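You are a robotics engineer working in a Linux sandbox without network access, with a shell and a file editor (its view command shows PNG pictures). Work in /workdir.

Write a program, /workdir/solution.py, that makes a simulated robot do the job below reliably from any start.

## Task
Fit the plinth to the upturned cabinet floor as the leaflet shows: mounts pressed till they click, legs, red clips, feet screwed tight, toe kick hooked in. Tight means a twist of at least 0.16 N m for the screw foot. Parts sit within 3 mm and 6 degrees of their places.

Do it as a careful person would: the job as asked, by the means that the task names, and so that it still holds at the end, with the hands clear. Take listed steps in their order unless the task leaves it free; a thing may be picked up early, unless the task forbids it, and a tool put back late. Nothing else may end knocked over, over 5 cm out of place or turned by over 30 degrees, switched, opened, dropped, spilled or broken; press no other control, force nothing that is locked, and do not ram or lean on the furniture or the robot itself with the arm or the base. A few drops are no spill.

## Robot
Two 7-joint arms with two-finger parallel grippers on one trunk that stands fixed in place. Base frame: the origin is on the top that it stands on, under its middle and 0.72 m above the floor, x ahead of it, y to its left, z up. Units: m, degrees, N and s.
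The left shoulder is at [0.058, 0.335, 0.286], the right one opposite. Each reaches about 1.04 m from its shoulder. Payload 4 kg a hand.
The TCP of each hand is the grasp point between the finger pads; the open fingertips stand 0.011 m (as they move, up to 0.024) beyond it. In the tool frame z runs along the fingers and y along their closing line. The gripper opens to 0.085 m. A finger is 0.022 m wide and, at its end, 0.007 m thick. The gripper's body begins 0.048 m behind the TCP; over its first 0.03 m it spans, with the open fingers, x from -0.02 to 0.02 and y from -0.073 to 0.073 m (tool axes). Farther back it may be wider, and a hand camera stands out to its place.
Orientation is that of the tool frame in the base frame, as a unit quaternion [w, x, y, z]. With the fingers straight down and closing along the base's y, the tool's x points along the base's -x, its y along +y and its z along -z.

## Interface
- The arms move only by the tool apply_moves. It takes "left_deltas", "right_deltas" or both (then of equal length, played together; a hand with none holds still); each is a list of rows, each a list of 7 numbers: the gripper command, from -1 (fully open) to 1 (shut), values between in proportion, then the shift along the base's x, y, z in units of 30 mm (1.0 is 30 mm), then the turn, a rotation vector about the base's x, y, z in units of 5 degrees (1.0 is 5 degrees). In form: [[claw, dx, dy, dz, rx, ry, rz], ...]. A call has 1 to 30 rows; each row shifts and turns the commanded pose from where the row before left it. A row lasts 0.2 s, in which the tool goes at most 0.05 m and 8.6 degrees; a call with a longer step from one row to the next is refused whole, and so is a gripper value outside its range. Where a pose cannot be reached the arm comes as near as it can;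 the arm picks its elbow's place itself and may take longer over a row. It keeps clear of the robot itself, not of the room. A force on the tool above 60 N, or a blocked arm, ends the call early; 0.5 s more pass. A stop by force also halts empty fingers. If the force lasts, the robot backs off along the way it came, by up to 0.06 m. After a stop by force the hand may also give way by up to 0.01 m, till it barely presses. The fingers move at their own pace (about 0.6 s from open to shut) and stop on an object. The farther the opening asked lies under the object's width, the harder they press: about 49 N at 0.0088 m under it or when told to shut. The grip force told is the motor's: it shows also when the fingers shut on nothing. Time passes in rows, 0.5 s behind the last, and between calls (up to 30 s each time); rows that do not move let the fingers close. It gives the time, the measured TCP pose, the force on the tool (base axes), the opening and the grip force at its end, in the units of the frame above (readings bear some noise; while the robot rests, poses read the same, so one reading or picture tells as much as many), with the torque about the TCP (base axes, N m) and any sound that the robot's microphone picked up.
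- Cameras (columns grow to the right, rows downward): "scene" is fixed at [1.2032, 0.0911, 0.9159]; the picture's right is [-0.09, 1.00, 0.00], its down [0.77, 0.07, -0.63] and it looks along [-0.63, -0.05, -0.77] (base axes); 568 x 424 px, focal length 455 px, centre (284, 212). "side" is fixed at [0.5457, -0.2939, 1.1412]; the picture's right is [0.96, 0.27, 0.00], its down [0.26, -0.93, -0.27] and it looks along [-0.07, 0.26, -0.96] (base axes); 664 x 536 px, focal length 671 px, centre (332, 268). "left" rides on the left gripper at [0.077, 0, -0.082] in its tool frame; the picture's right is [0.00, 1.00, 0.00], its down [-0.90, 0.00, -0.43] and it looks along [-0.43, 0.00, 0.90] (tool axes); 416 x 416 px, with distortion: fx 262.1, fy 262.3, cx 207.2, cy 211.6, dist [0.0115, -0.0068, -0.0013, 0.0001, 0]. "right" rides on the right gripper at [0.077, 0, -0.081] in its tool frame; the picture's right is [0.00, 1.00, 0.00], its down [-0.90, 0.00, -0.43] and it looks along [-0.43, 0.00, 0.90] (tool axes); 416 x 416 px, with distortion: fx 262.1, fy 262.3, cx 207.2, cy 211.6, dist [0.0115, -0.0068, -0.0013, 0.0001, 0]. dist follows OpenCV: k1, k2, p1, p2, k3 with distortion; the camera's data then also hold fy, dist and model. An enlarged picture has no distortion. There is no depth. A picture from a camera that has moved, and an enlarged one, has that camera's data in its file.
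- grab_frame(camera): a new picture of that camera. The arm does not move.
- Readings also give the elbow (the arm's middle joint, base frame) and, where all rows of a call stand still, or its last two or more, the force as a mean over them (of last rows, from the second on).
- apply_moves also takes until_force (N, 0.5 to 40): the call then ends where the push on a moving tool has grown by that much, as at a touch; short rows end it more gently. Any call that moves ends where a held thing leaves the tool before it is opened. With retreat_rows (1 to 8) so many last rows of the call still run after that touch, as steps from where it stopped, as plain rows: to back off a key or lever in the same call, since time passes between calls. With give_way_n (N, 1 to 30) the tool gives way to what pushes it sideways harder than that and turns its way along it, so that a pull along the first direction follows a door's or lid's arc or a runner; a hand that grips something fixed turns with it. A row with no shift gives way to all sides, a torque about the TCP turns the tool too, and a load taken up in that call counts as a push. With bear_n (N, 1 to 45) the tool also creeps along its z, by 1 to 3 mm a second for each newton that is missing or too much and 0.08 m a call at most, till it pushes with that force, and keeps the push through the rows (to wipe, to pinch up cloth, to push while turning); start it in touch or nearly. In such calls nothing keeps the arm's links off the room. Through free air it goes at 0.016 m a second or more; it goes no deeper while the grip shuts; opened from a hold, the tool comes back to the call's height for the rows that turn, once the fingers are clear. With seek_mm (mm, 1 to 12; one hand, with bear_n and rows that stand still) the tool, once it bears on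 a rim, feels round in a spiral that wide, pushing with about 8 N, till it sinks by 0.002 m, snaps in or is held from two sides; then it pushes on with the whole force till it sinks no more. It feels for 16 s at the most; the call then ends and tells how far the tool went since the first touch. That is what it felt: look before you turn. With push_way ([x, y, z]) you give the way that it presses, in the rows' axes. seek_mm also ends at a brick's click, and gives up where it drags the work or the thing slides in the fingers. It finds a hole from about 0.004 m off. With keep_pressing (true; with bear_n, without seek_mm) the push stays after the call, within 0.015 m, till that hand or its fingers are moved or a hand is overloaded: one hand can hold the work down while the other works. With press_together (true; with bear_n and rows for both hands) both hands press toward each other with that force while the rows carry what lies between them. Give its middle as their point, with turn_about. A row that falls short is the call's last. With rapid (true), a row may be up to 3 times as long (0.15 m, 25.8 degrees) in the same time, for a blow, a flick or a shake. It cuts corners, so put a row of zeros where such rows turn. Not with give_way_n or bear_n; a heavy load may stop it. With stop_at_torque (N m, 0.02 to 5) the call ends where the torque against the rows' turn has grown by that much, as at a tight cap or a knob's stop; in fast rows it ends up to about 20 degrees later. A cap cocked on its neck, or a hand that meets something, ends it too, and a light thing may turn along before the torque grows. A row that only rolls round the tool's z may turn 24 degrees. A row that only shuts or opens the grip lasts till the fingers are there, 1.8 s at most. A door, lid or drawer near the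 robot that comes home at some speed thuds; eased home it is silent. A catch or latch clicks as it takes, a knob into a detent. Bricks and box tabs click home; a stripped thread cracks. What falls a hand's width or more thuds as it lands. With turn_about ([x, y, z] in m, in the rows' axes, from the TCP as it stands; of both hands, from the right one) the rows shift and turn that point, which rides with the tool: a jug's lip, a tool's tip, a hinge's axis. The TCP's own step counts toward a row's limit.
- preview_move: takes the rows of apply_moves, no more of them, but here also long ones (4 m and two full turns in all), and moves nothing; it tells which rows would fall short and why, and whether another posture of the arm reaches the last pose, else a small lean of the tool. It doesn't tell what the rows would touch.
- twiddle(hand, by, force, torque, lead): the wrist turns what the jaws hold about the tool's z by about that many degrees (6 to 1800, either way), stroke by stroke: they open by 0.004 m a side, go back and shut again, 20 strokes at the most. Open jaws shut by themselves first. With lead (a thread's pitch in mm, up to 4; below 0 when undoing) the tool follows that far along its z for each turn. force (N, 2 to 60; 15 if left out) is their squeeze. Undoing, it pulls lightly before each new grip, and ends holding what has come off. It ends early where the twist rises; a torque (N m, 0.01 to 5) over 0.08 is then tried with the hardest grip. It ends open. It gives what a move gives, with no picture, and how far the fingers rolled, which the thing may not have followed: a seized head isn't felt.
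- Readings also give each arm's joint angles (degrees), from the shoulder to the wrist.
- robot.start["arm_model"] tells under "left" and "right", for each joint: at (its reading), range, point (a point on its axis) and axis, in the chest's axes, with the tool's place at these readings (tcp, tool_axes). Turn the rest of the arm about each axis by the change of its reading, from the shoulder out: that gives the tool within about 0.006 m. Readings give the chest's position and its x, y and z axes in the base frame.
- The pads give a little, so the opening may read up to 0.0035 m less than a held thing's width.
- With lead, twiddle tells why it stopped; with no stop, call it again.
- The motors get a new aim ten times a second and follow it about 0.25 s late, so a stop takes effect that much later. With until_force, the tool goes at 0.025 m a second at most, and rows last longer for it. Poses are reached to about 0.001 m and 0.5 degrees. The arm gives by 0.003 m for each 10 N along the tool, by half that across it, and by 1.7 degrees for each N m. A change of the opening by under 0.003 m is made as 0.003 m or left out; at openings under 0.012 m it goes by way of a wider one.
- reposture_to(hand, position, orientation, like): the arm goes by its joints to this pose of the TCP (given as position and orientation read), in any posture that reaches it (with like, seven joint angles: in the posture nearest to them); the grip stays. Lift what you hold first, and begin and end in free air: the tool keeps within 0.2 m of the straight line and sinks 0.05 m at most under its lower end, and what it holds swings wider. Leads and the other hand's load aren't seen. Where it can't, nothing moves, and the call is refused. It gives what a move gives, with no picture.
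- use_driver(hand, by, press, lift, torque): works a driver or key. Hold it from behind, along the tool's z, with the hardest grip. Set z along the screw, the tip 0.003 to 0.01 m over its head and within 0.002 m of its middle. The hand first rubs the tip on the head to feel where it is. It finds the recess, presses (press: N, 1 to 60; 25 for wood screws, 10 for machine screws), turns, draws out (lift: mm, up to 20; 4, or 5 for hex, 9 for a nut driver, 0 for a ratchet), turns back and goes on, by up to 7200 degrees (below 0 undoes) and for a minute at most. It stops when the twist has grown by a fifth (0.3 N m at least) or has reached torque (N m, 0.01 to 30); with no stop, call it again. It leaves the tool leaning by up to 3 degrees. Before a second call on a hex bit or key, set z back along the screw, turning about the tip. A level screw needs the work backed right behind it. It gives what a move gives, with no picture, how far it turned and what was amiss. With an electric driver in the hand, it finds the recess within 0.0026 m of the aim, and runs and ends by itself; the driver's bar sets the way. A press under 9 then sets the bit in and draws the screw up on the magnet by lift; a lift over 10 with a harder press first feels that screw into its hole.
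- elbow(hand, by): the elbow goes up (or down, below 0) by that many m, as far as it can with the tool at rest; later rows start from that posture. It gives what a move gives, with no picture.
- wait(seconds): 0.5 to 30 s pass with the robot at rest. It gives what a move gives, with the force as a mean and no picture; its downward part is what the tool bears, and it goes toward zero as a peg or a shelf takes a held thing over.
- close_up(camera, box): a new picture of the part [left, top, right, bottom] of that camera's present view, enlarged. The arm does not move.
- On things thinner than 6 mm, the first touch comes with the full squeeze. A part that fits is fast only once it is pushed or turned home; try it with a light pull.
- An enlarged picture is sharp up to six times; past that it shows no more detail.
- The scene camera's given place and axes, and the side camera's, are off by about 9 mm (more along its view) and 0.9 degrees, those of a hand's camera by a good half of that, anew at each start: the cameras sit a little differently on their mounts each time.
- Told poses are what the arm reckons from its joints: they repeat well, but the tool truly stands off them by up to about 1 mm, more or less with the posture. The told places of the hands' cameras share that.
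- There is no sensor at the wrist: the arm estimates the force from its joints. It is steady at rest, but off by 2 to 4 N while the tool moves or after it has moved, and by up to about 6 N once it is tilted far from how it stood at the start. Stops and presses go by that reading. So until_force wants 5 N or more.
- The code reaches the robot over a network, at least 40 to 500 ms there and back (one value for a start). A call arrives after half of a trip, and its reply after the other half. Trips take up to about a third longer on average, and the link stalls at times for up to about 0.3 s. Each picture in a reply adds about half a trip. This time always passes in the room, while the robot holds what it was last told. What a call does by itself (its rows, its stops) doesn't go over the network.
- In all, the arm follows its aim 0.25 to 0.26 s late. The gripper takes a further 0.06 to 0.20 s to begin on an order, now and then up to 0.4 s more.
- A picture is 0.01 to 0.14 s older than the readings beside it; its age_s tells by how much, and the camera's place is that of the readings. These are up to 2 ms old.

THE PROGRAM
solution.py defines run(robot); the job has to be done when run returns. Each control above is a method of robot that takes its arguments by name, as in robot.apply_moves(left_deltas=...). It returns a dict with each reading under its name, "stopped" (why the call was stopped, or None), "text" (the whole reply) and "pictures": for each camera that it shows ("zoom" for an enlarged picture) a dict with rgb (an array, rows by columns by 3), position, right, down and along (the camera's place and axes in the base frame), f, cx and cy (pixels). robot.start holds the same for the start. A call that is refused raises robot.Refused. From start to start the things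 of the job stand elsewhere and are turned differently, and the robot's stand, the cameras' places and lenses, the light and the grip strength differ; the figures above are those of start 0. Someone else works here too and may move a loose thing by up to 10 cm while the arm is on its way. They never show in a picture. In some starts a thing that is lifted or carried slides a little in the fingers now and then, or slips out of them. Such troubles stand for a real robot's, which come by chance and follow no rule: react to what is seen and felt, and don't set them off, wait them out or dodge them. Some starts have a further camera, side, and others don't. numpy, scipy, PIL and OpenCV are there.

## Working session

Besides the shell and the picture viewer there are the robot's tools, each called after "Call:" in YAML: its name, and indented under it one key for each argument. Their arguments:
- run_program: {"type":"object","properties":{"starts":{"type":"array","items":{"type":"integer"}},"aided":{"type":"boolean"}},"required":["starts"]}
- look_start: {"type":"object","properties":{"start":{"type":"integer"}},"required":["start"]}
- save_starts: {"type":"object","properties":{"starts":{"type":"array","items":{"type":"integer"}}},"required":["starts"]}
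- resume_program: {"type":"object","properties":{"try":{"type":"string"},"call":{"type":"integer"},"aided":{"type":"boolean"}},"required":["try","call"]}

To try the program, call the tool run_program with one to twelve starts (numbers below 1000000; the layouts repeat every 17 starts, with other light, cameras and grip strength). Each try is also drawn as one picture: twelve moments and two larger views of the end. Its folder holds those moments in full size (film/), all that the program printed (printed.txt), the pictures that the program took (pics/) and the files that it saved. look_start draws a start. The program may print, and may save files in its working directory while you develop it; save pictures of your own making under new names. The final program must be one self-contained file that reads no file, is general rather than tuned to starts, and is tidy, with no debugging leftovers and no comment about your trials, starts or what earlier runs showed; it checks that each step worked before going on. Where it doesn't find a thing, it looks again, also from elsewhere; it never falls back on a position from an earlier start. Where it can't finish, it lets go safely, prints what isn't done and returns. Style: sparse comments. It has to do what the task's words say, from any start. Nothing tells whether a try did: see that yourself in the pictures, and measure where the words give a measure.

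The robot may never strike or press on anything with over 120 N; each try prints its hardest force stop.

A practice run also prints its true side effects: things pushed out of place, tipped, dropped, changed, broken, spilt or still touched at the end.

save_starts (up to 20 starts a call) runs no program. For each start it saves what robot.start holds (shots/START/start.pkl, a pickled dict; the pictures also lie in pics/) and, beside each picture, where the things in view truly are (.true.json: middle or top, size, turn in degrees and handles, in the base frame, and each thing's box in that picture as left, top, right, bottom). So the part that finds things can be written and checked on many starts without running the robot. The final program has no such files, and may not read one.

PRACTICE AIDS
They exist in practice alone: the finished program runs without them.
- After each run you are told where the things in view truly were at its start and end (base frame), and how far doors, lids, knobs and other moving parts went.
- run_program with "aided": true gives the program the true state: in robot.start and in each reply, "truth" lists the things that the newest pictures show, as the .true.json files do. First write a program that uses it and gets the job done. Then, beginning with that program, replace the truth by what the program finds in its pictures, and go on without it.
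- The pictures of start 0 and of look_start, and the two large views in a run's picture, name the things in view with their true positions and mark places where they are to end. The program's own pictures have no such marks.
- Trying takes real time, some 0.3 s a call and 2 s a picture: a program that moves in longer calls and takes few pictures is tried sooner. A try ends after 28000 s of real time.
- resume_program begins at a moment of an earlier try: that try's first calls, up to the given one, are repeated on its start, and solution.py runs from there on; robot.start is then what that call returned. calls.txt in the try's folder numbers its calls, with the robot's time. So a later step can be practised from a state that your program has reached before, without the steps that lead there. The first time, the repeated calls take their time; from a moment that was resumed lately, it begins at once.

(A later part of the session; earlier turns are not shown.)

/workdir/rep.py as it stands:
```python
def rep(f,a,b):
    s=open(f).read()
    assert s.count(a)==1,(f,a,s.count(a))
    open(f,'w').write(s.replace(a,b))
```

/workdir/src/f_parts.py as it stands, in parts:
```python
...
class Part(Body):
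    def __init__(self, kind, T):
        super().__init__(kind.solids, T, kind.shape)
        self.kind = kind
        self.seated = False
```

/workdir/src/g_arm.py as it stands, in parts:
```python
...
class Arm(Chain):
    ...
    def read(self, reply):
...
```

```bash
cd /workdir && python3 - <<'E'
from rep import rep
rep('src/f_parts.py',"        self.seated = False\n" if open('src/f_parts.py').read().endswith("\n") else "        self.seated = False","        self.seated = False\n        self.unseen = None\n")
E
echo "{}" > opt.txt
cat src/a_base.py src/b_shape.py src/c_view.py src/d_chain.py src/e_models.py src/f_parts.py
```

```text
"""Fits the plinth to the cabinet floor: mounts, legs, clips, feet and toe kick."""
import collections
import contextlib
import functools
import heapq
import itertools

import cv2
import numpy as np
from scipy.optimize import least_squares
from scipy.spatial.transform import Rotation

MM = 0.001
X, Y, Z = np.eye(3)


class Trouble(Exception):
    """A step did not work; the caller may try it another way."""


class Stuck(Exception):
    """The job cannot be finished."""


# ---------------------------------------------------------------- geometry

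def unit(v):
    return v / np.maximum(np.linalg.norm(v, axis=-1, keepdims=True), 1e-12)


def turn(axis, degrees):
    return Rotation.from_rotvec(np.multiply.outer(degrees, axis), degrees=True).as_matrix()


def rotvec(R):
    return Rotation.from_matrix(R).as_rotvec(degrees=True)


def angle(a, b):
    return np.degrees(np.arccos(np.clip(np.sum(unit(a) * unit(b), -1), -1, 1)))


def align(a, b):
    """The least turn that takes direction a to direction b."""
    axis = np.cross(a, b)
    if np.linalg.norm(axis) < 1e-9:
        axis = np.cross(a, X if abs(a[0]) < 0.9 else Y)
    return turn(unit(axis), angle(a, b))


def pose(p=(0, 0, 0), R=np.eye(3)):
    p, R = np.asarray(p, float), np.asarray(R, float)
    T = np.zeros(np.broadcast_shapes(p.shape[:-1], R.shape[:-2]) + (4, 4))
    T[..., :3, :3], T[..., :3, 3], T[..., 3, 3] = R, p, 1
    return T


def inv(T):
    return np.linalg.inv(T)


def place(T, points):
    return np.asarray(points) @ np.swapaxes(T[..., :3, :3], -1, -2) + (
        T[..., None, :3, 3] if T.ndim > 2 else T[:3, 3])


def shifted(T, by):
    return pose(T[..., :3, 3] + by, T[..., :3, :3])


def heading(v):
    return np.degrees(np.arctan2(v[..., 1], v[..., 0]))


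def wrap(degrees):
    return (degrees + 180) % 360 - 180


# ---------------------------------------------------------------- shapes (mm)

def rect(hx, hy, z, x=0.0, y=0.0):
    return [(x + a * hx, y + b * hy, z) for a, b in ((1, 1), (-1, 1), (-1, -1), (1, -1))]


def circle(r, z, x=0.0, y=0.0, n=12):
    return [(x + r * np.cos(a), y + r * np.sin(a), z) for a in np.arange(n) * 2 * np.pi / n]


def block(x0, x1, y0, y1, z0, z1):
    return [rect((x1 - x0) / 2, (y1 - y0) / 2, z, (x0 + x1) / 2, (y0 + y1) / 2) for z in (z0, z1)]


class Shape:
    """Solids lofted through rings, as faces and as points along their edges."""

    def __init__(self, lofts, spacing=2.5, seam=None):
        quads, edges = [], []
        for rings in lofts:
            rings = np.array(rings, float) * MM
            n = rings.shape[1]
            if not np.allclose(rings[0], rings[-1]):
                ends = np.repeat(rings[[0, -1]].mean(1, keepdims=True), n, 1)
                rings = np.concatenate([ends[:1], rings, ends[1:]])
            a, b = rings[:-1], rings[1:]
            q = np.stack([a, np.roll(a, -1, 1), np.roll(b, -1, 1), b], 2)
            normal = self.facing(q)
            quads += list(q.reshape(-1, 4, 3))
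            for k, j in itertools.product(range(len(q)), range(n)):
                edges.append((q[k, j, 0], q[k, j, 1], normal[k - 1, j], normal[k, j], False))
                edges.append((q[k, j, 0], q[k, j, 3], normal[k, j - 1], normal[k, j], n > 4))
        self.quads, self.spacing = np.array(quads), spacing * MM
        self.normals = self.facing(self.quads)
        self.corners = np.unique(self.quads.reshape(-1, 3).round(6), axis=0)
        self.radius = np.linalg.norm(self.corners, axis=1).max()
        rows = []
        for a, b, n1, n2, smooth in edges:
            length = np.linalg.norm(b - a)
            if length > 0.9 * MM and angle(n1, n2) > 2:
                count = max(1, round(length / MM / spacing))
                rows += [(*(a + (b - a) * (i + 0.5) / count), *((b - a) / length), *n1, *n2, smooth)
                         for i in range(count)]
        rows = np.array(rows)
        if seam:
            rows = rows[~seam(*(rows[:, :3] / MM).T)]
        self.points, self.along, self.n1, self.n2 = np.split(rows[:, :12], 4, 1)
        self.smooth = rows[:, 12] > 0

    def skin(self):
        """Points spread over the faces, each with its share of the face as a vector."""
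        points, areas = [], []
        for a, b, c, d in self.quads:
            spans = max(np.linalg.norm(b - a), np.linalg.norm(c - d)), np.linalg.norm(d - a)
            s, t = (v.reshape(-1, 1) for v in np.meshgrid(*[
                (np.arange(n) + 0.5) / n for n in np.ceil(np.array(spans) / self.spacing + 1e-6)]))
            points.append((1 - t) * (a + s * (b - a)) + t * (d + s * (c - d)))
            areas.append(np.cross((1 - t) * (b - a) + t * (c - d), (1 - s) * (d - a) + s * (c - b)) / len(s))
        return np.concatenate(points), np.concatenate(areas)

    @staticmethod
    def facing(q):
        return unit(np.cross(q[..., 2, :] - q[..., 0, :], q[..., 3, :] - q[..., 1, :]))

    def covers(self, eye, points, behind=0.3 * MM):
        """Which points this shape hides from the eye (all in its own frame)."""
        q = self.quads - eye
        reach = np.einsum("fi,fi->f", q[:, 0], self.normals)
        front = reach < 0
        q, rays = q[front], (points - eye).T
        inside = (np.cross(q, np.roll(q, -1, 1)) @ rays <= 1e-13).all(1)
        return (inside & (self.normals[front] @ rays < reach[front, None] - behind)).any(0)

    def visible(self, eye):
        """Indices of the edge points seen from the eye, and the way out for those on the outline."""
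        rays = eye - self.points
        f1, f2 = (np.einsum("ni,ni->n", rays, n) > 0 for n in (self.n1, self.n2))
        seen = np.flatnonzero((f1 != f2) | (f1 & f2 & ~self.smooth))
        seen = seen[~self.covers(eye, self.points[seen])]
        out = unit(np.cross(self.along[seen], rays[seen]))
        out *= np.sign(np.einsum("ni,ni->n", out, self.n1[seen] + self.n2[seen]))[:, None]
        outline = (f1 != f2)[seen] & ~self.covers(eye, self.points[seen] + 0.8 * MM * out, -1.0)
        return seen, out * outline[:, None]


# ---------------------------------------------------------------- pictures

def hidden_from(eye, points, blockers):
    hidden = np.zeros(len(points), bool)
    rays = unit(points - eye)
    for shape, T in blockers:
        way = T[:3, 3] - eye
        if len(rays) and (rays @ way).max() ** 2 > way @ way - shape.radius ** 2:
            hidden |= shape.covers(-way @ T[:3, :3], (points - T[:3, 3]) @ T[:3, :3], -0.002)
    return hidden


def colour_maps(rgb, board):
    """For each colour, how surely (0 to 255) each pixel has it, going by how the jig's board looks."""
    r, g, b = np.moveaxis(np.log(rgb + np.float32(4)) - board, -1, 0)
    light, warm, purple = (r + g + b) / 3, r - b, r - 2 * g + b

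    def ramp(value, width):
        return np.clip(0.5 + value / width, 0, 1)

    plain = (ramp(0.18 - abs(purple - 0.16) + 0.4 * np.maximum(-0.9 - light, 0), 0.1)
             * ramp(np.interp(light, (-1.8, -1.05, 0.3), (0.3, -0.14, -0.39)) - warm, 0.1))
    dark = np.interp(warm, (-0.56, -0.45, -0.3, 0), (-0.35, -0.8, -1, -1.2)) - light
    maps = {"black": plain * ramp(dark + 0.08, 0.2), "grey": plain * ramp(0.12 - dark, 0.2),
            "white": plain * ramp(light + 0.2, 0.2), "red": ramp(purple - 0.35, 0.15) * ramp(warm, 0.2),
            "green": ramp(-0.03 - purple, 0.08) * ramp(-0.2 - warm, 0.1),
            "orange": ramp(warm - 0.45, 0.1) * ramp(0.42 - purple, 0.1)}
    return {name: (255 * share).astype(np.uint8) for name, share in maps.items()}


class View:
    """One picture with the camera's pose (x right, y down, z along)."""

    def __init__(self, picture, camera, tool):
        self.rgb = cv2.GaussianBlur(picture["rgb"], (0, 0), 0.7)
        self.f = float(picture["f"])
        self.centre = np.array([picture["cx"], picture["cy"]]) - 0.5
        self.size = np.array(self.rgb.shape[1::-1])
        self.camera, self.tool = camera, tool
        self.T = tool @ camera.mount
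        self.hands, self.links = [], np.zeros((0, 4))

    @property
    def eye(self):
        return self.T[:3, 3]

    def project(self, points):
        q = (points - self.eye) @ self.T[:3, :3]
        return self.f * q[..., :2] / np.maximum(q[..., 2:], 1e-3) + self.centre

    def depth(self, points):
        return (points - self.eye) @ self.T[:3, 2]

    def rays(self, pixels):
        q = (np.asarray(pixels) - self.centre) / self.f
        return np.concatenate([q, np.ones_like(q[..., :1])], -1) @ self.T[:3, :3].T

    def on_plane(self, pixels, z):
        rays = self.rays(pixels)
        return self.eye + rays * (z - self.eye[2]) / np.minimum(rays[..., 2:], -1e-3)

    def sample(self, pixels, image=None):
        grid = pixels.reshape(len(pixels), -1, 2).astype(np.float32)
        image = self.rgb if image is None else image
        found = cv2.remap(image, grid, None, cv2.INTER_LINEAR, borderMode=cv2.BORDER_REPLICATE)
        return found.reshape(pixels.shape[:-1] + image.shape[2:]).astype(np.float32)

    def frames(self, points):
        uv = self.project(points)
        return ((uv > 3) & (uv < self.size - 4)).all(-1) & (self.depth(points) > 0.02)

    def shows(self, points, blockers=()):
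        return self.frames(points) & ~hidden_from(self.eye, points, [*self.hands, *blockers])

    def paint(self, image, shape, T, value):
        """Fills the shape's outline."""
        quads = place(T, shape.quads.reshape(-1, 3)).reshape(-1, 4, 3)
        for quad in quads[self.depth(quads).min(1) > 0.004]:
            corners = np.clip(self.project(quad), -3e4, 3e4)
            cv2.fillConvexPoly(image, (corners * 16).astype(np.int32), value, shift=4)

    def colours(self):
        if self.camera.dazzled:
            return collections.defaultdict(lambda: np.full(self.size[::-1], 128, np.uint8))
        strips = [colour_maps(rgb, self.camera.board) for rgb in np.array_split(self.rgb, 8)]
        return {name: np.vstack([strip[name] for strip in strips]) for name in strips[0]}

    def edges(self, points, along, reach):
        """Looks across each edge for the likeliest step in colour: how far aside, and how surely."""
        uv = self.project(points)
        tangent = unit(self.project(points + 1e-4 * along) - uv)
        normal = tangent[:, ::-1] * (1, -1)
        span = max(reach * self.f / np.median(self.depth(points)), 1.5)
        step = max(1.0, span / 12)
        offsets = np.arange(-np.ceil(span / step) - 2, np.ceil(span / step) + 3) * step
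        grid = (uv[:, None, None] + offsets[:, None, None] * normal[:, None, None]
                + np.array([-3, -1.5, 0, 1.5, 3])[:, None] * tangent[:, None, None])
        strip = self.sample(grid).mean(2)
        jump = np.linalg.norm(strip[:, 2:] - strip[:, :-2], axis=2)
        level = np.linalg.norm(strip[:, 2:] + strip[:, :-2], axis=2) / 2
        contrast = (jump / (level + 25))[:, 1:-1]
        left, mid, right = jump[:, :-2], jump[:, 1:-1], jump[:, 2:]
        where = offsets[2:-2] + step * np.clip(0.5 * (left - right) / np.minimum(
            left - 2 * mid + right, -1e-6), -0.5, 0.5)
        merit = (np.tanh(contrast / 0.15) * np.exp(-0.7 * (where / span) ** 2)
                 * ((mid >= left) & (mid > right)))
        best = np.arange(len(uv)), merit.argmax(1)
        hit = uv + where[best][:, None] * normal
        planes = unit(np.cross(self.rays(hit), self.rays(hit + tangent)))
        misfit = np.einsum("ni,ni->n", planes, points - self.eye)
        return planes, misfit, np.tanh(contrast[best] / 0.1) ** 2 * (merit[best] > 0)


def in_sight(shape, T, view, blockers=()):
    """The visible edge points, their directions, and the way out for those on the outline."""
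    seen, out = shape.visible(place(inv(T), view.eye))
    points = place(T, shape.points[seen])
    ok = view.shows(points, blockers)
    return points[ok], shape.along[seen[ok]] @ T[:3, :3].T, out[ok] @ T[:3, :3].T


def sharp_edges(view, points, along, out, reach):
    planes, misfit, weight = view.edges(points, along, reach)
    return planes, misfit, weight * np.where(out.any(1), 1, 0.5) / (1 + (2.5 * misfit / reach) ** 2)


def fit(shape, T, views, blockers=(), reaches=(2.5, 1.5, 1.5, 1, 0.7), stiffness=None, finder=sharp_edges):
    """Pulls the shape's edges onto those of the pictures; stiffness (6 x 6) holds it near T."""
    moved = np.zeros(6)
    for reach in np.array(reaches) * MM:
        H = np.diag([1e-2] * 3 + [1e-5] * 3)
        g = np.zeros(6)
        for view in views:
            points, along, out = in_sight(shape, T, view, blockers)
            if len(points) > 3:
                planes, misfit, weight = finder(view, points, along, out, reach)
                J = np.hstack([planes, np.cross(points - T[:3, 3], planes)])
                H, g = H + J.T @ (J * weight[:, None]), g + J.T @ (weight * misfit)
        if stiffness is not None:
            H, g = H + stiffness, g + stiffness @ moved
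        step = -np.linalg.solve(H, g)
        moved += step
        T = pose(T[:3, 3] + step[:3], Rotation.from_rotvec(step[3:]).as_matrix() @ T[:3, :3])
    return T


def firm(shifts, turns, R=np.eye(3)):
    """The stiffness for a pose that is known to so many mm and degrees along and about R's axes."""
    axes = np.kron(np.eye(2), R)
    return axes @ np.diag((1.5 * MM / np.r_[np.multiply(shifts, MM), np.radians(turns)]) ** 2) @ axes.T
# ---------------------------------------------------------------- kinematics

UPPER, FORE, HAND = 0.4208, 0.3143, 0.3095
LIMITS = np.array([175, 126, 175, 145, 175, 117, 175])
DOWN = np.diag([-1.0, 1, -1])


def about(axis, degrees):
    """Turns about y (1) or z (2), for arrays of angles."""
    c, s = np.cos(np.radians(degrees)), np.sin(np.radians(degrees))
    i, j = (axis + 1) % 3, (axis + 2) % 3
    R = np.zeros(np.shape(degrees) + (3, 3))
    R[..., axis, axis], R[..., i, i], R[..., j, j], R[..., j, i], R[..., i, j] = 1, c, c, s, -s
    return R


def seen_in(R, v):
    return np.einsum("...ji,...j->...i", R, v)


class Chain:
    """A seven-joint arm whose joints turn about z, y, z, y, z, y, z when it points straight up."""

    def __init__(self, shoulder):
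        self.shoulder = np.asarray(shoulder, float)
        self.out = np.sign(shoulder[1])
        self.signs = np.array([-1, 1, 1, 1, 1, 1, 1] if self.out > 0 else [1, 1, -1, 1, -1, 1, -1])

    def forward(self, q):
        """Elbow, wrist and tool pose."""
        q = np.moveaxis(np.asarray(q, float), -1, 0)
        R = about(2, q[0]) @ about(1, q[1])
        elbow = self.shoulder + R @ (0, 0.0118 * self.out, UPPER)
        R = R @ about(2, q[2]) @ about(1, q[3])
        wrist = elbow + R @ (0, -0.013 * self.out, FORE)
        R = R @ about(2, q[4]) @ about(1, q[5]) @ about(2, q[6] + 180)
        return elbow, wrist, pose(wrist + HAND * R[..., 2], R)

    def backward(self, T, swivel, lean=1, flip=1):
        """Joint angles for tool poses and elbow swivels; NaN where out of reach."""
        goal = T[..., :3, 3] - HAND * T[..., :3, 2] - self.shoulder
        swivel = np.radians(swivel)[..., None]
        error = 0.0
        for _ in range(3):
            v = goal - error
            d = np.linalg.norm(v, axis=-1, keepdims=True)
            u, up = v / d, unit(Z - v * v[..., 2:] / d ** 2)
            along = (UPPER ** 2 - FORE ** 2 + d ** 2) / (2 * d)
            aside = np.sqrt(np.where(abs(along) < UPPER, UPPER ** 2 - along ** 2, np.nan))
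            e = along * u + aside * (np.cos(swivel) * up + np.sin(swivel) * np.cross(up, u))
            q0, q1 = heading(e * np.asarray(lean)[..., None]), lean * angle(e, Z)
            R = about(2, q0) @ about(1, q1)
            fore = seen_in(R, v - e)
            q2, q3 = heading(fore), angle(fore, Z)
            R4 = R @ about(2, q2) @ about(1, q3)
            error = self.out * (0.0118 * R[..., 1] - 0.013 * R4[..., 1])
        W = np.swapaxes(R4, -1, -2) @ T[..., :3, :3]
        side = np.asarray(flip)[..., None]
        return np.stack([q0, q1, q2, q3, heading(W[..., 2] * side), flip * angle(W[..., 2], Z),
                         heading(W[..., 2, :2] * (1, -1) * side)], -1)

    def postures(self, T):
        """Many postures for each tool pose, and the strain of each (inf if impossible)."""
        swivel, lean, flip = np.array(list(itertools.product(range(-75, 76, 15), (1, -1), (1, -1)))).T
        q = self.backward(T[..., None, :, :], swivel, lean, flip)
        return q, self.strain(q) + (swivel / 45) ** 2 + 0.3 * (lean < 0) + 0.5 * (flip < 0)

    @staticmethod
    def strain(q):
        room = LIMITS - abs(q)
        room[..., 3] = np.minimum(room[..., 3], q[..., 3] - 10)
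        cost = (np.maximum(1 - room / 25, 0) ** 2).sum(-1) * 3 + np.maximum(1 - abs(q[..., 5]) / 25, 0)
        return np.where(room.min(-1) > 3, cost, np.inf)
# ---------------------------------------------------------------- solids (given in mm)

def slab(x0, x1, y0, y1, z0, z1):
    return np.array([x0 + x1, y0 + y1, z0 + z1, abs(x1 - x0), abs(y1 - y0), abs(z1 - z0), 0, 0]) / 2 * MM


def rod(r, z0, z1, x=0, y=0):
    return np.array([x, y, (z0 + z1) / 2, 0, 0, (z1 - z0) / 2, r, 0]) * MM


def extent(solids):
    return solids[:, 3:6] + solids[:, 6:7] * (1, 1, 0) + solids[:, 7:]


def distance(solids, points):
    """Signed distance to solids: rows of middle, half size, radius in plan and radius all round."""
    x, y, z = (abs(points[..., k] - solids[:, k].reshape((-1,) + (1,) * (points.ndim - 1))).T - solids[:, k + 3]
               for k in range(3))

    def corner(a, b):
        return np.sqrt(np.maximum(a, 0) ** 2 + np.maximum(b, 0) ** 2) + np.minimum(np.maximum(a, b), 0)

    return (corner(corner(x, y) - solids[:, 6], z) - solids[:, 7]).T.min(0)


def balls(solids, largest=0.02):
    """Spheres that fill the solids and stand out of them a little."""
    found = []
    for middle, half in zip(solids[:, :3], extent(solids)):
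        r = np.clip(half.min(), 0.00325, largest)
        spans = [np.linspace(-h + 0.6 * r, h - 0.6 * r, int(np.ceil((h - 0.6 * r) / r * 1.25)) + 1)
                 if h > 1.05 * r else [0.0] for h in half]
        found += [(*(middle + p), r) for p in itertools.product(*spans)]
    return np.array(found)


def carried(T, spheres):
    centres = place(T, spheres[:, :3])
    return np.concatenate([centres, np.broadcast_to(spheres[:, 3:], centres.shape[:-1] + (1,))], -1)


def outline(solids):
    """The shape of the solids, for what they hide."""
    rings = [[circle(r, z + s * hz, x, y) if r else rect(hx, hy, z + s * hz, x, y) for s in (-1, 1)]
             for x, y, z, hx, hy, hz, r, _ in solids / MM]
    return Shape(rings, spacing=100)


class Body:
    def __init__(self, solids, T=np.eye(4), shape=None):
        self.solids, self.T, self.shape = np.array(solids), T, shape
        self.low = (self.solids[:, :3] - extent(self.solids)).min(0)
        self.high = (self.solids[:, :3] + extent(self.solids)).max(0)


def clearance(bodies, spheres, most=0.03):
    """The least gap between each set of spheres and the bodies or the bench top."""
    flat = np.ascontiguousarray(spheres.reshape(-1, 4).T)
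    centres, radii = flat[:3], flat[3]
    gaps = np.minimum(centres[2] - radii, most)
    low, high = (centres - radii).min(1), (centres + radii).max(1)
    for body in bodies:
        middle = place(body.T, (body.low + body.high) / 2)
        reach = abs(body.T[:3, :3]) @ (body.high - body.low) / 2 + most
        if (middle + reach > low).all() and (middle - reach < high).all():
            near = np.flatnonzero(abs(centres[2] - middle[2]) - radii < reach[2])
            for k in (0, 1):
                near = near[abs(centres[k, near] - middle[k]) - radii[near] < reach[k]]
            local = (centres[:, near].T - body.T[:3, 3]) @ body.T[:3, :3]
            gaps[near] = np.minimum(gaps[near], distance(body.solids, local) - radii[near])
    return gaps.reshape(spheres.shape[:-1]).min(-1)


# ---------------------------------------------------------------- the gripper

FULL_OPEN = 0.085


def fingertip(width):
    """How far the fingertips stand beyond the TCP."""
    return np.sqrt(0.05715 ** 2 - (width / 2 - 0.005) ** 2) - 0.0325


class Hand:
    """The gripper at an opening of so many whole millimetres."""

    def __init__(self, opening):
        h, t = opening / 2, fingertip(opening * MM) / MM
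        fingers = [slab(-x, x, s * y0, s * y1, z0, z1) for s in (1, -1) for x, y0, y1, z0, z1 in (
            (11, h, h + 6.5, t - 42.5, t), (8, h + 6.5, h + 13, t - 42, t - 8),
            (18, h + 4, h + 30, t - 64, t - 44), (14, 36, max(61, h + 28), -100, t - 60))]
        self.front = np.array(fingers + [slab(-20, 20, -42, 42, -90, -51)])
        self.solids = np.vstack([self.front, slab(-36, 36, -36, 36, -150, -92), slab(-54, -31, -14, 14, -120, -78),
                                 slab(40, 96, -15, 15, -122, -80), slab(0, 76, -45, 45, -195, -150)])
        self.balls = balls(self.solids)
        self.balls[:, 3] += 0.004 * (self.balls[:, 2] < -0.07)

    def shape(self):
        return outline(self.front)


@functools.cache
def hand_at(opening):
    return Hand(opening)


def hand(width):
    return hand_at(int(np.clip(round(width / MM), 0, 85)))


# ---------------------------------------------------------------- the jig, from the middle of the floor

FLOOR_TOP = 0.032
CORNERS = np.array([(x, y, 0) for y in (-45, 65) for x in (-115, 115)]) * MM
HOLES = np.array([corner + (x, 0, FLOOR_TOP) for corner in CORNERS for x in (-0.016, 0.016)])
JIG = np.array([slab(-160, 160, -105, 105, 14, 32), slab(-440, 440, -140, 190, 0, 14),
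                slab(-390, -210, -112.5, 37.5, 14, 28), slab(185, 415, 85, 135, 14, 29),
                slab(-110, 110, -117, 117, 14, 26), slab(-172, 172, -63, 63, 14, 26)]
               + [slab(x - 9, x + 9, y - 6, y + 6, 14, 42) for x in (-60, 60) for y in (144, 168)])
JIG_SHAPE = outline(JIG)
BENCH = np.array([(-640, -185), (640, 620)]) * MM
NEXT_TABLE = np.array([slab(653, 1400, -450, 470, 0, 182), slab(695, 1400, -450, 470, 182, 290)])
# ---------------------------------------------------------------- the parts, each upright about its own middle

class Kind:
    """What a kind of part looks like, what room it takes and where it can be gripped."""

    def __init__(self, name, colour, folds, shape, solids, sites, twins=(), rests=None, bare=None):
        self.name, self.colour, self.shape, self.sites, self.twins = name, colour, shape, sites, twins
        self.solids = np.array(solids)
        self.balls = balls(self.solids, max(0.008, shape.radius / 12))
        self.turns = pose(R=turn(Z, np.arange(folds) * 360 / folds))
        self.round = folds > 4
        self.grain = max(0.003, shape.radius / 16)
        self.signs = np.where(bare(*shape.skin[0].T / MM), -1, 1) if bare else np.ones(len(shape.skin[0]))
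        if rests is None:
            k = np.arange(200)
            ups = turn(Z, 137.508 * k) @ turn(Y, np.degrees(np.arccos(1 - k / 99.5)))
            self.attitudes = (ups[:, None] @ turn(Z, np.arange(0, 360 / folds, 15))).reshape(-1, 3, 3)
        else:
            self.attitudes = (turn(Z, np.arange(0, 360, 4))[:, None] @ turn(X, rests)).reshape(-1, 3, 3)

    def grasps(self):
        """Tool poses in the part's frame, the widths they hold and the cost of a small contact."""
        found = []
        for middle, axis, width in self.sites:
            width, tip = width * MM, fingertip(width * MM)
            pads = np.array(list(itertools.product(
                (-width / 2, width / 2), np.arange(-10, 11, 2) * MM, tip - np.arange(3, 36, 2) * MM)))[:, [1, 0, 2]]
            for pitch, depth in itertools.product(range(0, 360, 15), range(-6, 25, 3)):
                R = turn(axis, pitch) @ np.column_stack([np.cross(Z, axis), axis, -Z])
                T = pose(np.multiply(middle, MM) + R[:, 2] * (depth * MM - tip), R)
                area = 4 * (distance(self.solids, place(T, pads)) < 0.8 * MM).reshape(2, -1).sum(1).min()
                skin = place(inv(T), self.shape.skin[0])
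                if area > 30 and distance(hand(width + 0.004).front, skin).min() > 1.6 * MM and all(
                        distance(hand(width + 0.012).front, skin + back * Z).min() > 0.002
                        for back in (0, 0.012, 0.03)):
                    found.append((T, width, 200 / area))
        return tuple(np.array(column) for column in zip(*found))

    def nearest(self, T, like):
        """The same pose, given by the one of its equal turns that is most like another."""
        if self.round:
            return pose(T[:3, 3], align(like[:3, 2], T[:3, 2]) @ like[:3, :3])
        return max(T @ self.turns, key=lambda option: np.sum(option[:3, :3] * like[:3, :3]))

    def apart(self, a, b):
        """Distance and angle between two poses."""
        a = self.nearest(a, b)
        return np.linalg.norm(a[:3, 3] - b[:3, 3]), np.linalg.norm(rotvec(a[:3, :3] @ b[:3, :3].T))

    def near(self, a, b, millimetres, degrees):
        return bool(np.less(self.apart(a, b), (millimetres * MM, degrees)).all())


def tube(outer, inner, mouth, y=0):
    return [rect(h, h, z, y=y) for h, z in (
        (outer, -8), (outer, 8), (mouth, 8), (inner, 8 - mouth + inner), (inner, -8), (outer, -8))]


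def walls(outer, inner, z0, z1):
    return ([slab(s * inner, s * outer, -outer, outer, z0, z1) for s in (1, -1)]
            + [slab(-outer, outer, s * inner, s * outer, z0, z1) for s in (1, -1)])


NUDGES = [pose((x * MM, y * MM, 0), turn(Z, a)) for x, y, a in (
    (5, 0, 0), (-5, 0, 0), (0, 4, 1.5), (0, 4, -1.5), (0, -4, 1.5), (0, -4, -1.5), (0, 8, 0), (0, -8, 0))]
PINS = np.array([(x, 18.25, -22.3) for x in (-115, 115)]) * MM
MOUNT = Kind("mount", "black", 2, Shape(
    [block(-27.83, 27.83, -21.8, 21.8, -5.3, -1.4),
     [rect(h, h, z) for h, z in ((18, -1.4), (18, 18), (14.85, 18), (13.35, 16.5), (13.35, -1))]]
    + [[circle(1.6, -18, x), circle(3.8, -12, x), circle(3.8, -5.3, x)] for x in (-16, 16)]),
    [slab(-28, 28, -22, 22, -6, -1), *walls(18, 13.35, -1, 18), rod(3.5, -18, -6, -16), rod(3.5, -18, -6, 16)],
    [((0, 0, 12.5), X, 36), ((0, 0, 12.5), Y, 36), ((0, 0, -3.5), X, 56), ((0, 0, -3.5), Y, 44)])
LEG = Kind("leg", "grey", 4, Shape(
    [[rect(h, h, z) for h, z in ((11.55, -41.5), (13, -38.5), (13, 25.5), (11.55, 28.5))],
     [circle(r, z, n=16) for r, z in ((5.5, 28.5), (5.5, 38.8), (5.1, 41.5))]]),
    [slab(-13, 13, -13, 13, -41.5, 28.5), rod(5.5, 28.5, 41.5)],
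    [((0, 0, z), Y, 26) for z in (-22, -6, 8, 18)], [[pose((0, 0, z), turn(X, 180)) for z in (0, -0.013)]])
CLIP = Kind("clip", "red", 1, Shape(
    [tube(18, 13.35, 14.85), tube(8, 3.55, 5.6, -31), block(-6, 6, -23, -18, -8, 8)], 2,
    lambda x, y, z: (abs(x) < 5.9) & (abs(y + 20.5) < 2.6)),
    [*walls(18, 13.35, -8, 8), slab(-8, 8, -39, -23, -8, 8), slab(-6, 6, -23, -18, -8, 8)],
    [site for s in (1, -1) for site in (((0, 0, 0), s * X, 36), ((0, -10.5, 0), s * Y, 57))], [[pose(R=turn(Y, 180))]])
FOOT = Kind("foot", "black", 24, Shape(
    [[circle(r, z, n=24) for r, z in ((6.3, 0), (6.3, -14), (13.1, -14), (13.1, 4), (21.3, 4), (21.3, 14))]]),
    [rod(13.1, -14, 4), rod(21.3, 4, 14)], [((0, 0, 9), Y, 42.6), ((0, 0, -9), Y, 26.2)])
KICK = Kind("toe kick", "green", 1, Shape(
    [block(-160, 160, -4.25, 4.25, -49, 49)] + [solid for x, y, z in PINS / MM for solid in (
        block(x - 9, x + 9, 4.25, 6.25, -7, 18.5), block(x - 6, x + 6, 6.25, 21.75, -8, -5),
        [circle(r, h, x, y, 8) for r, h in ((1.8, z), (3, z + 3), (3, -8))])], 5),
    [slab(-160, 160, -4.25, 4.25, -49, 49)] + [slab(x - 6, x + 6, 4, 22, -22, -5) for x in PINS[:, 0] / MM],
    [((0, 0, z), s * Y, 8.5) for z in (37, -37) for s in (1, -1)],
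    [NUDGES, NUDGES[:6], [pose(R=turn(axis, 180)) for axis in (X, Y, Z)]],
    (0, 90, 180, 270), lambda x, y, z: abs(abs(y) - 4.25) > 0.01)
LEAFLET = Kind("leaflet", "white", 1, Shape([block(-210, 210, 0, 2, -148.5, 148.5)], 10),
               [slab(-212, 212, -2, 50, -150, 150)], [], [NUDGES], (-30,))


class Part(Body):
    def __init__(self, kind, T):
        super().__init__(kind.solids, T, kind.shape)
        self.kind = kind
        self.seated = False
        self.unseen = None
```

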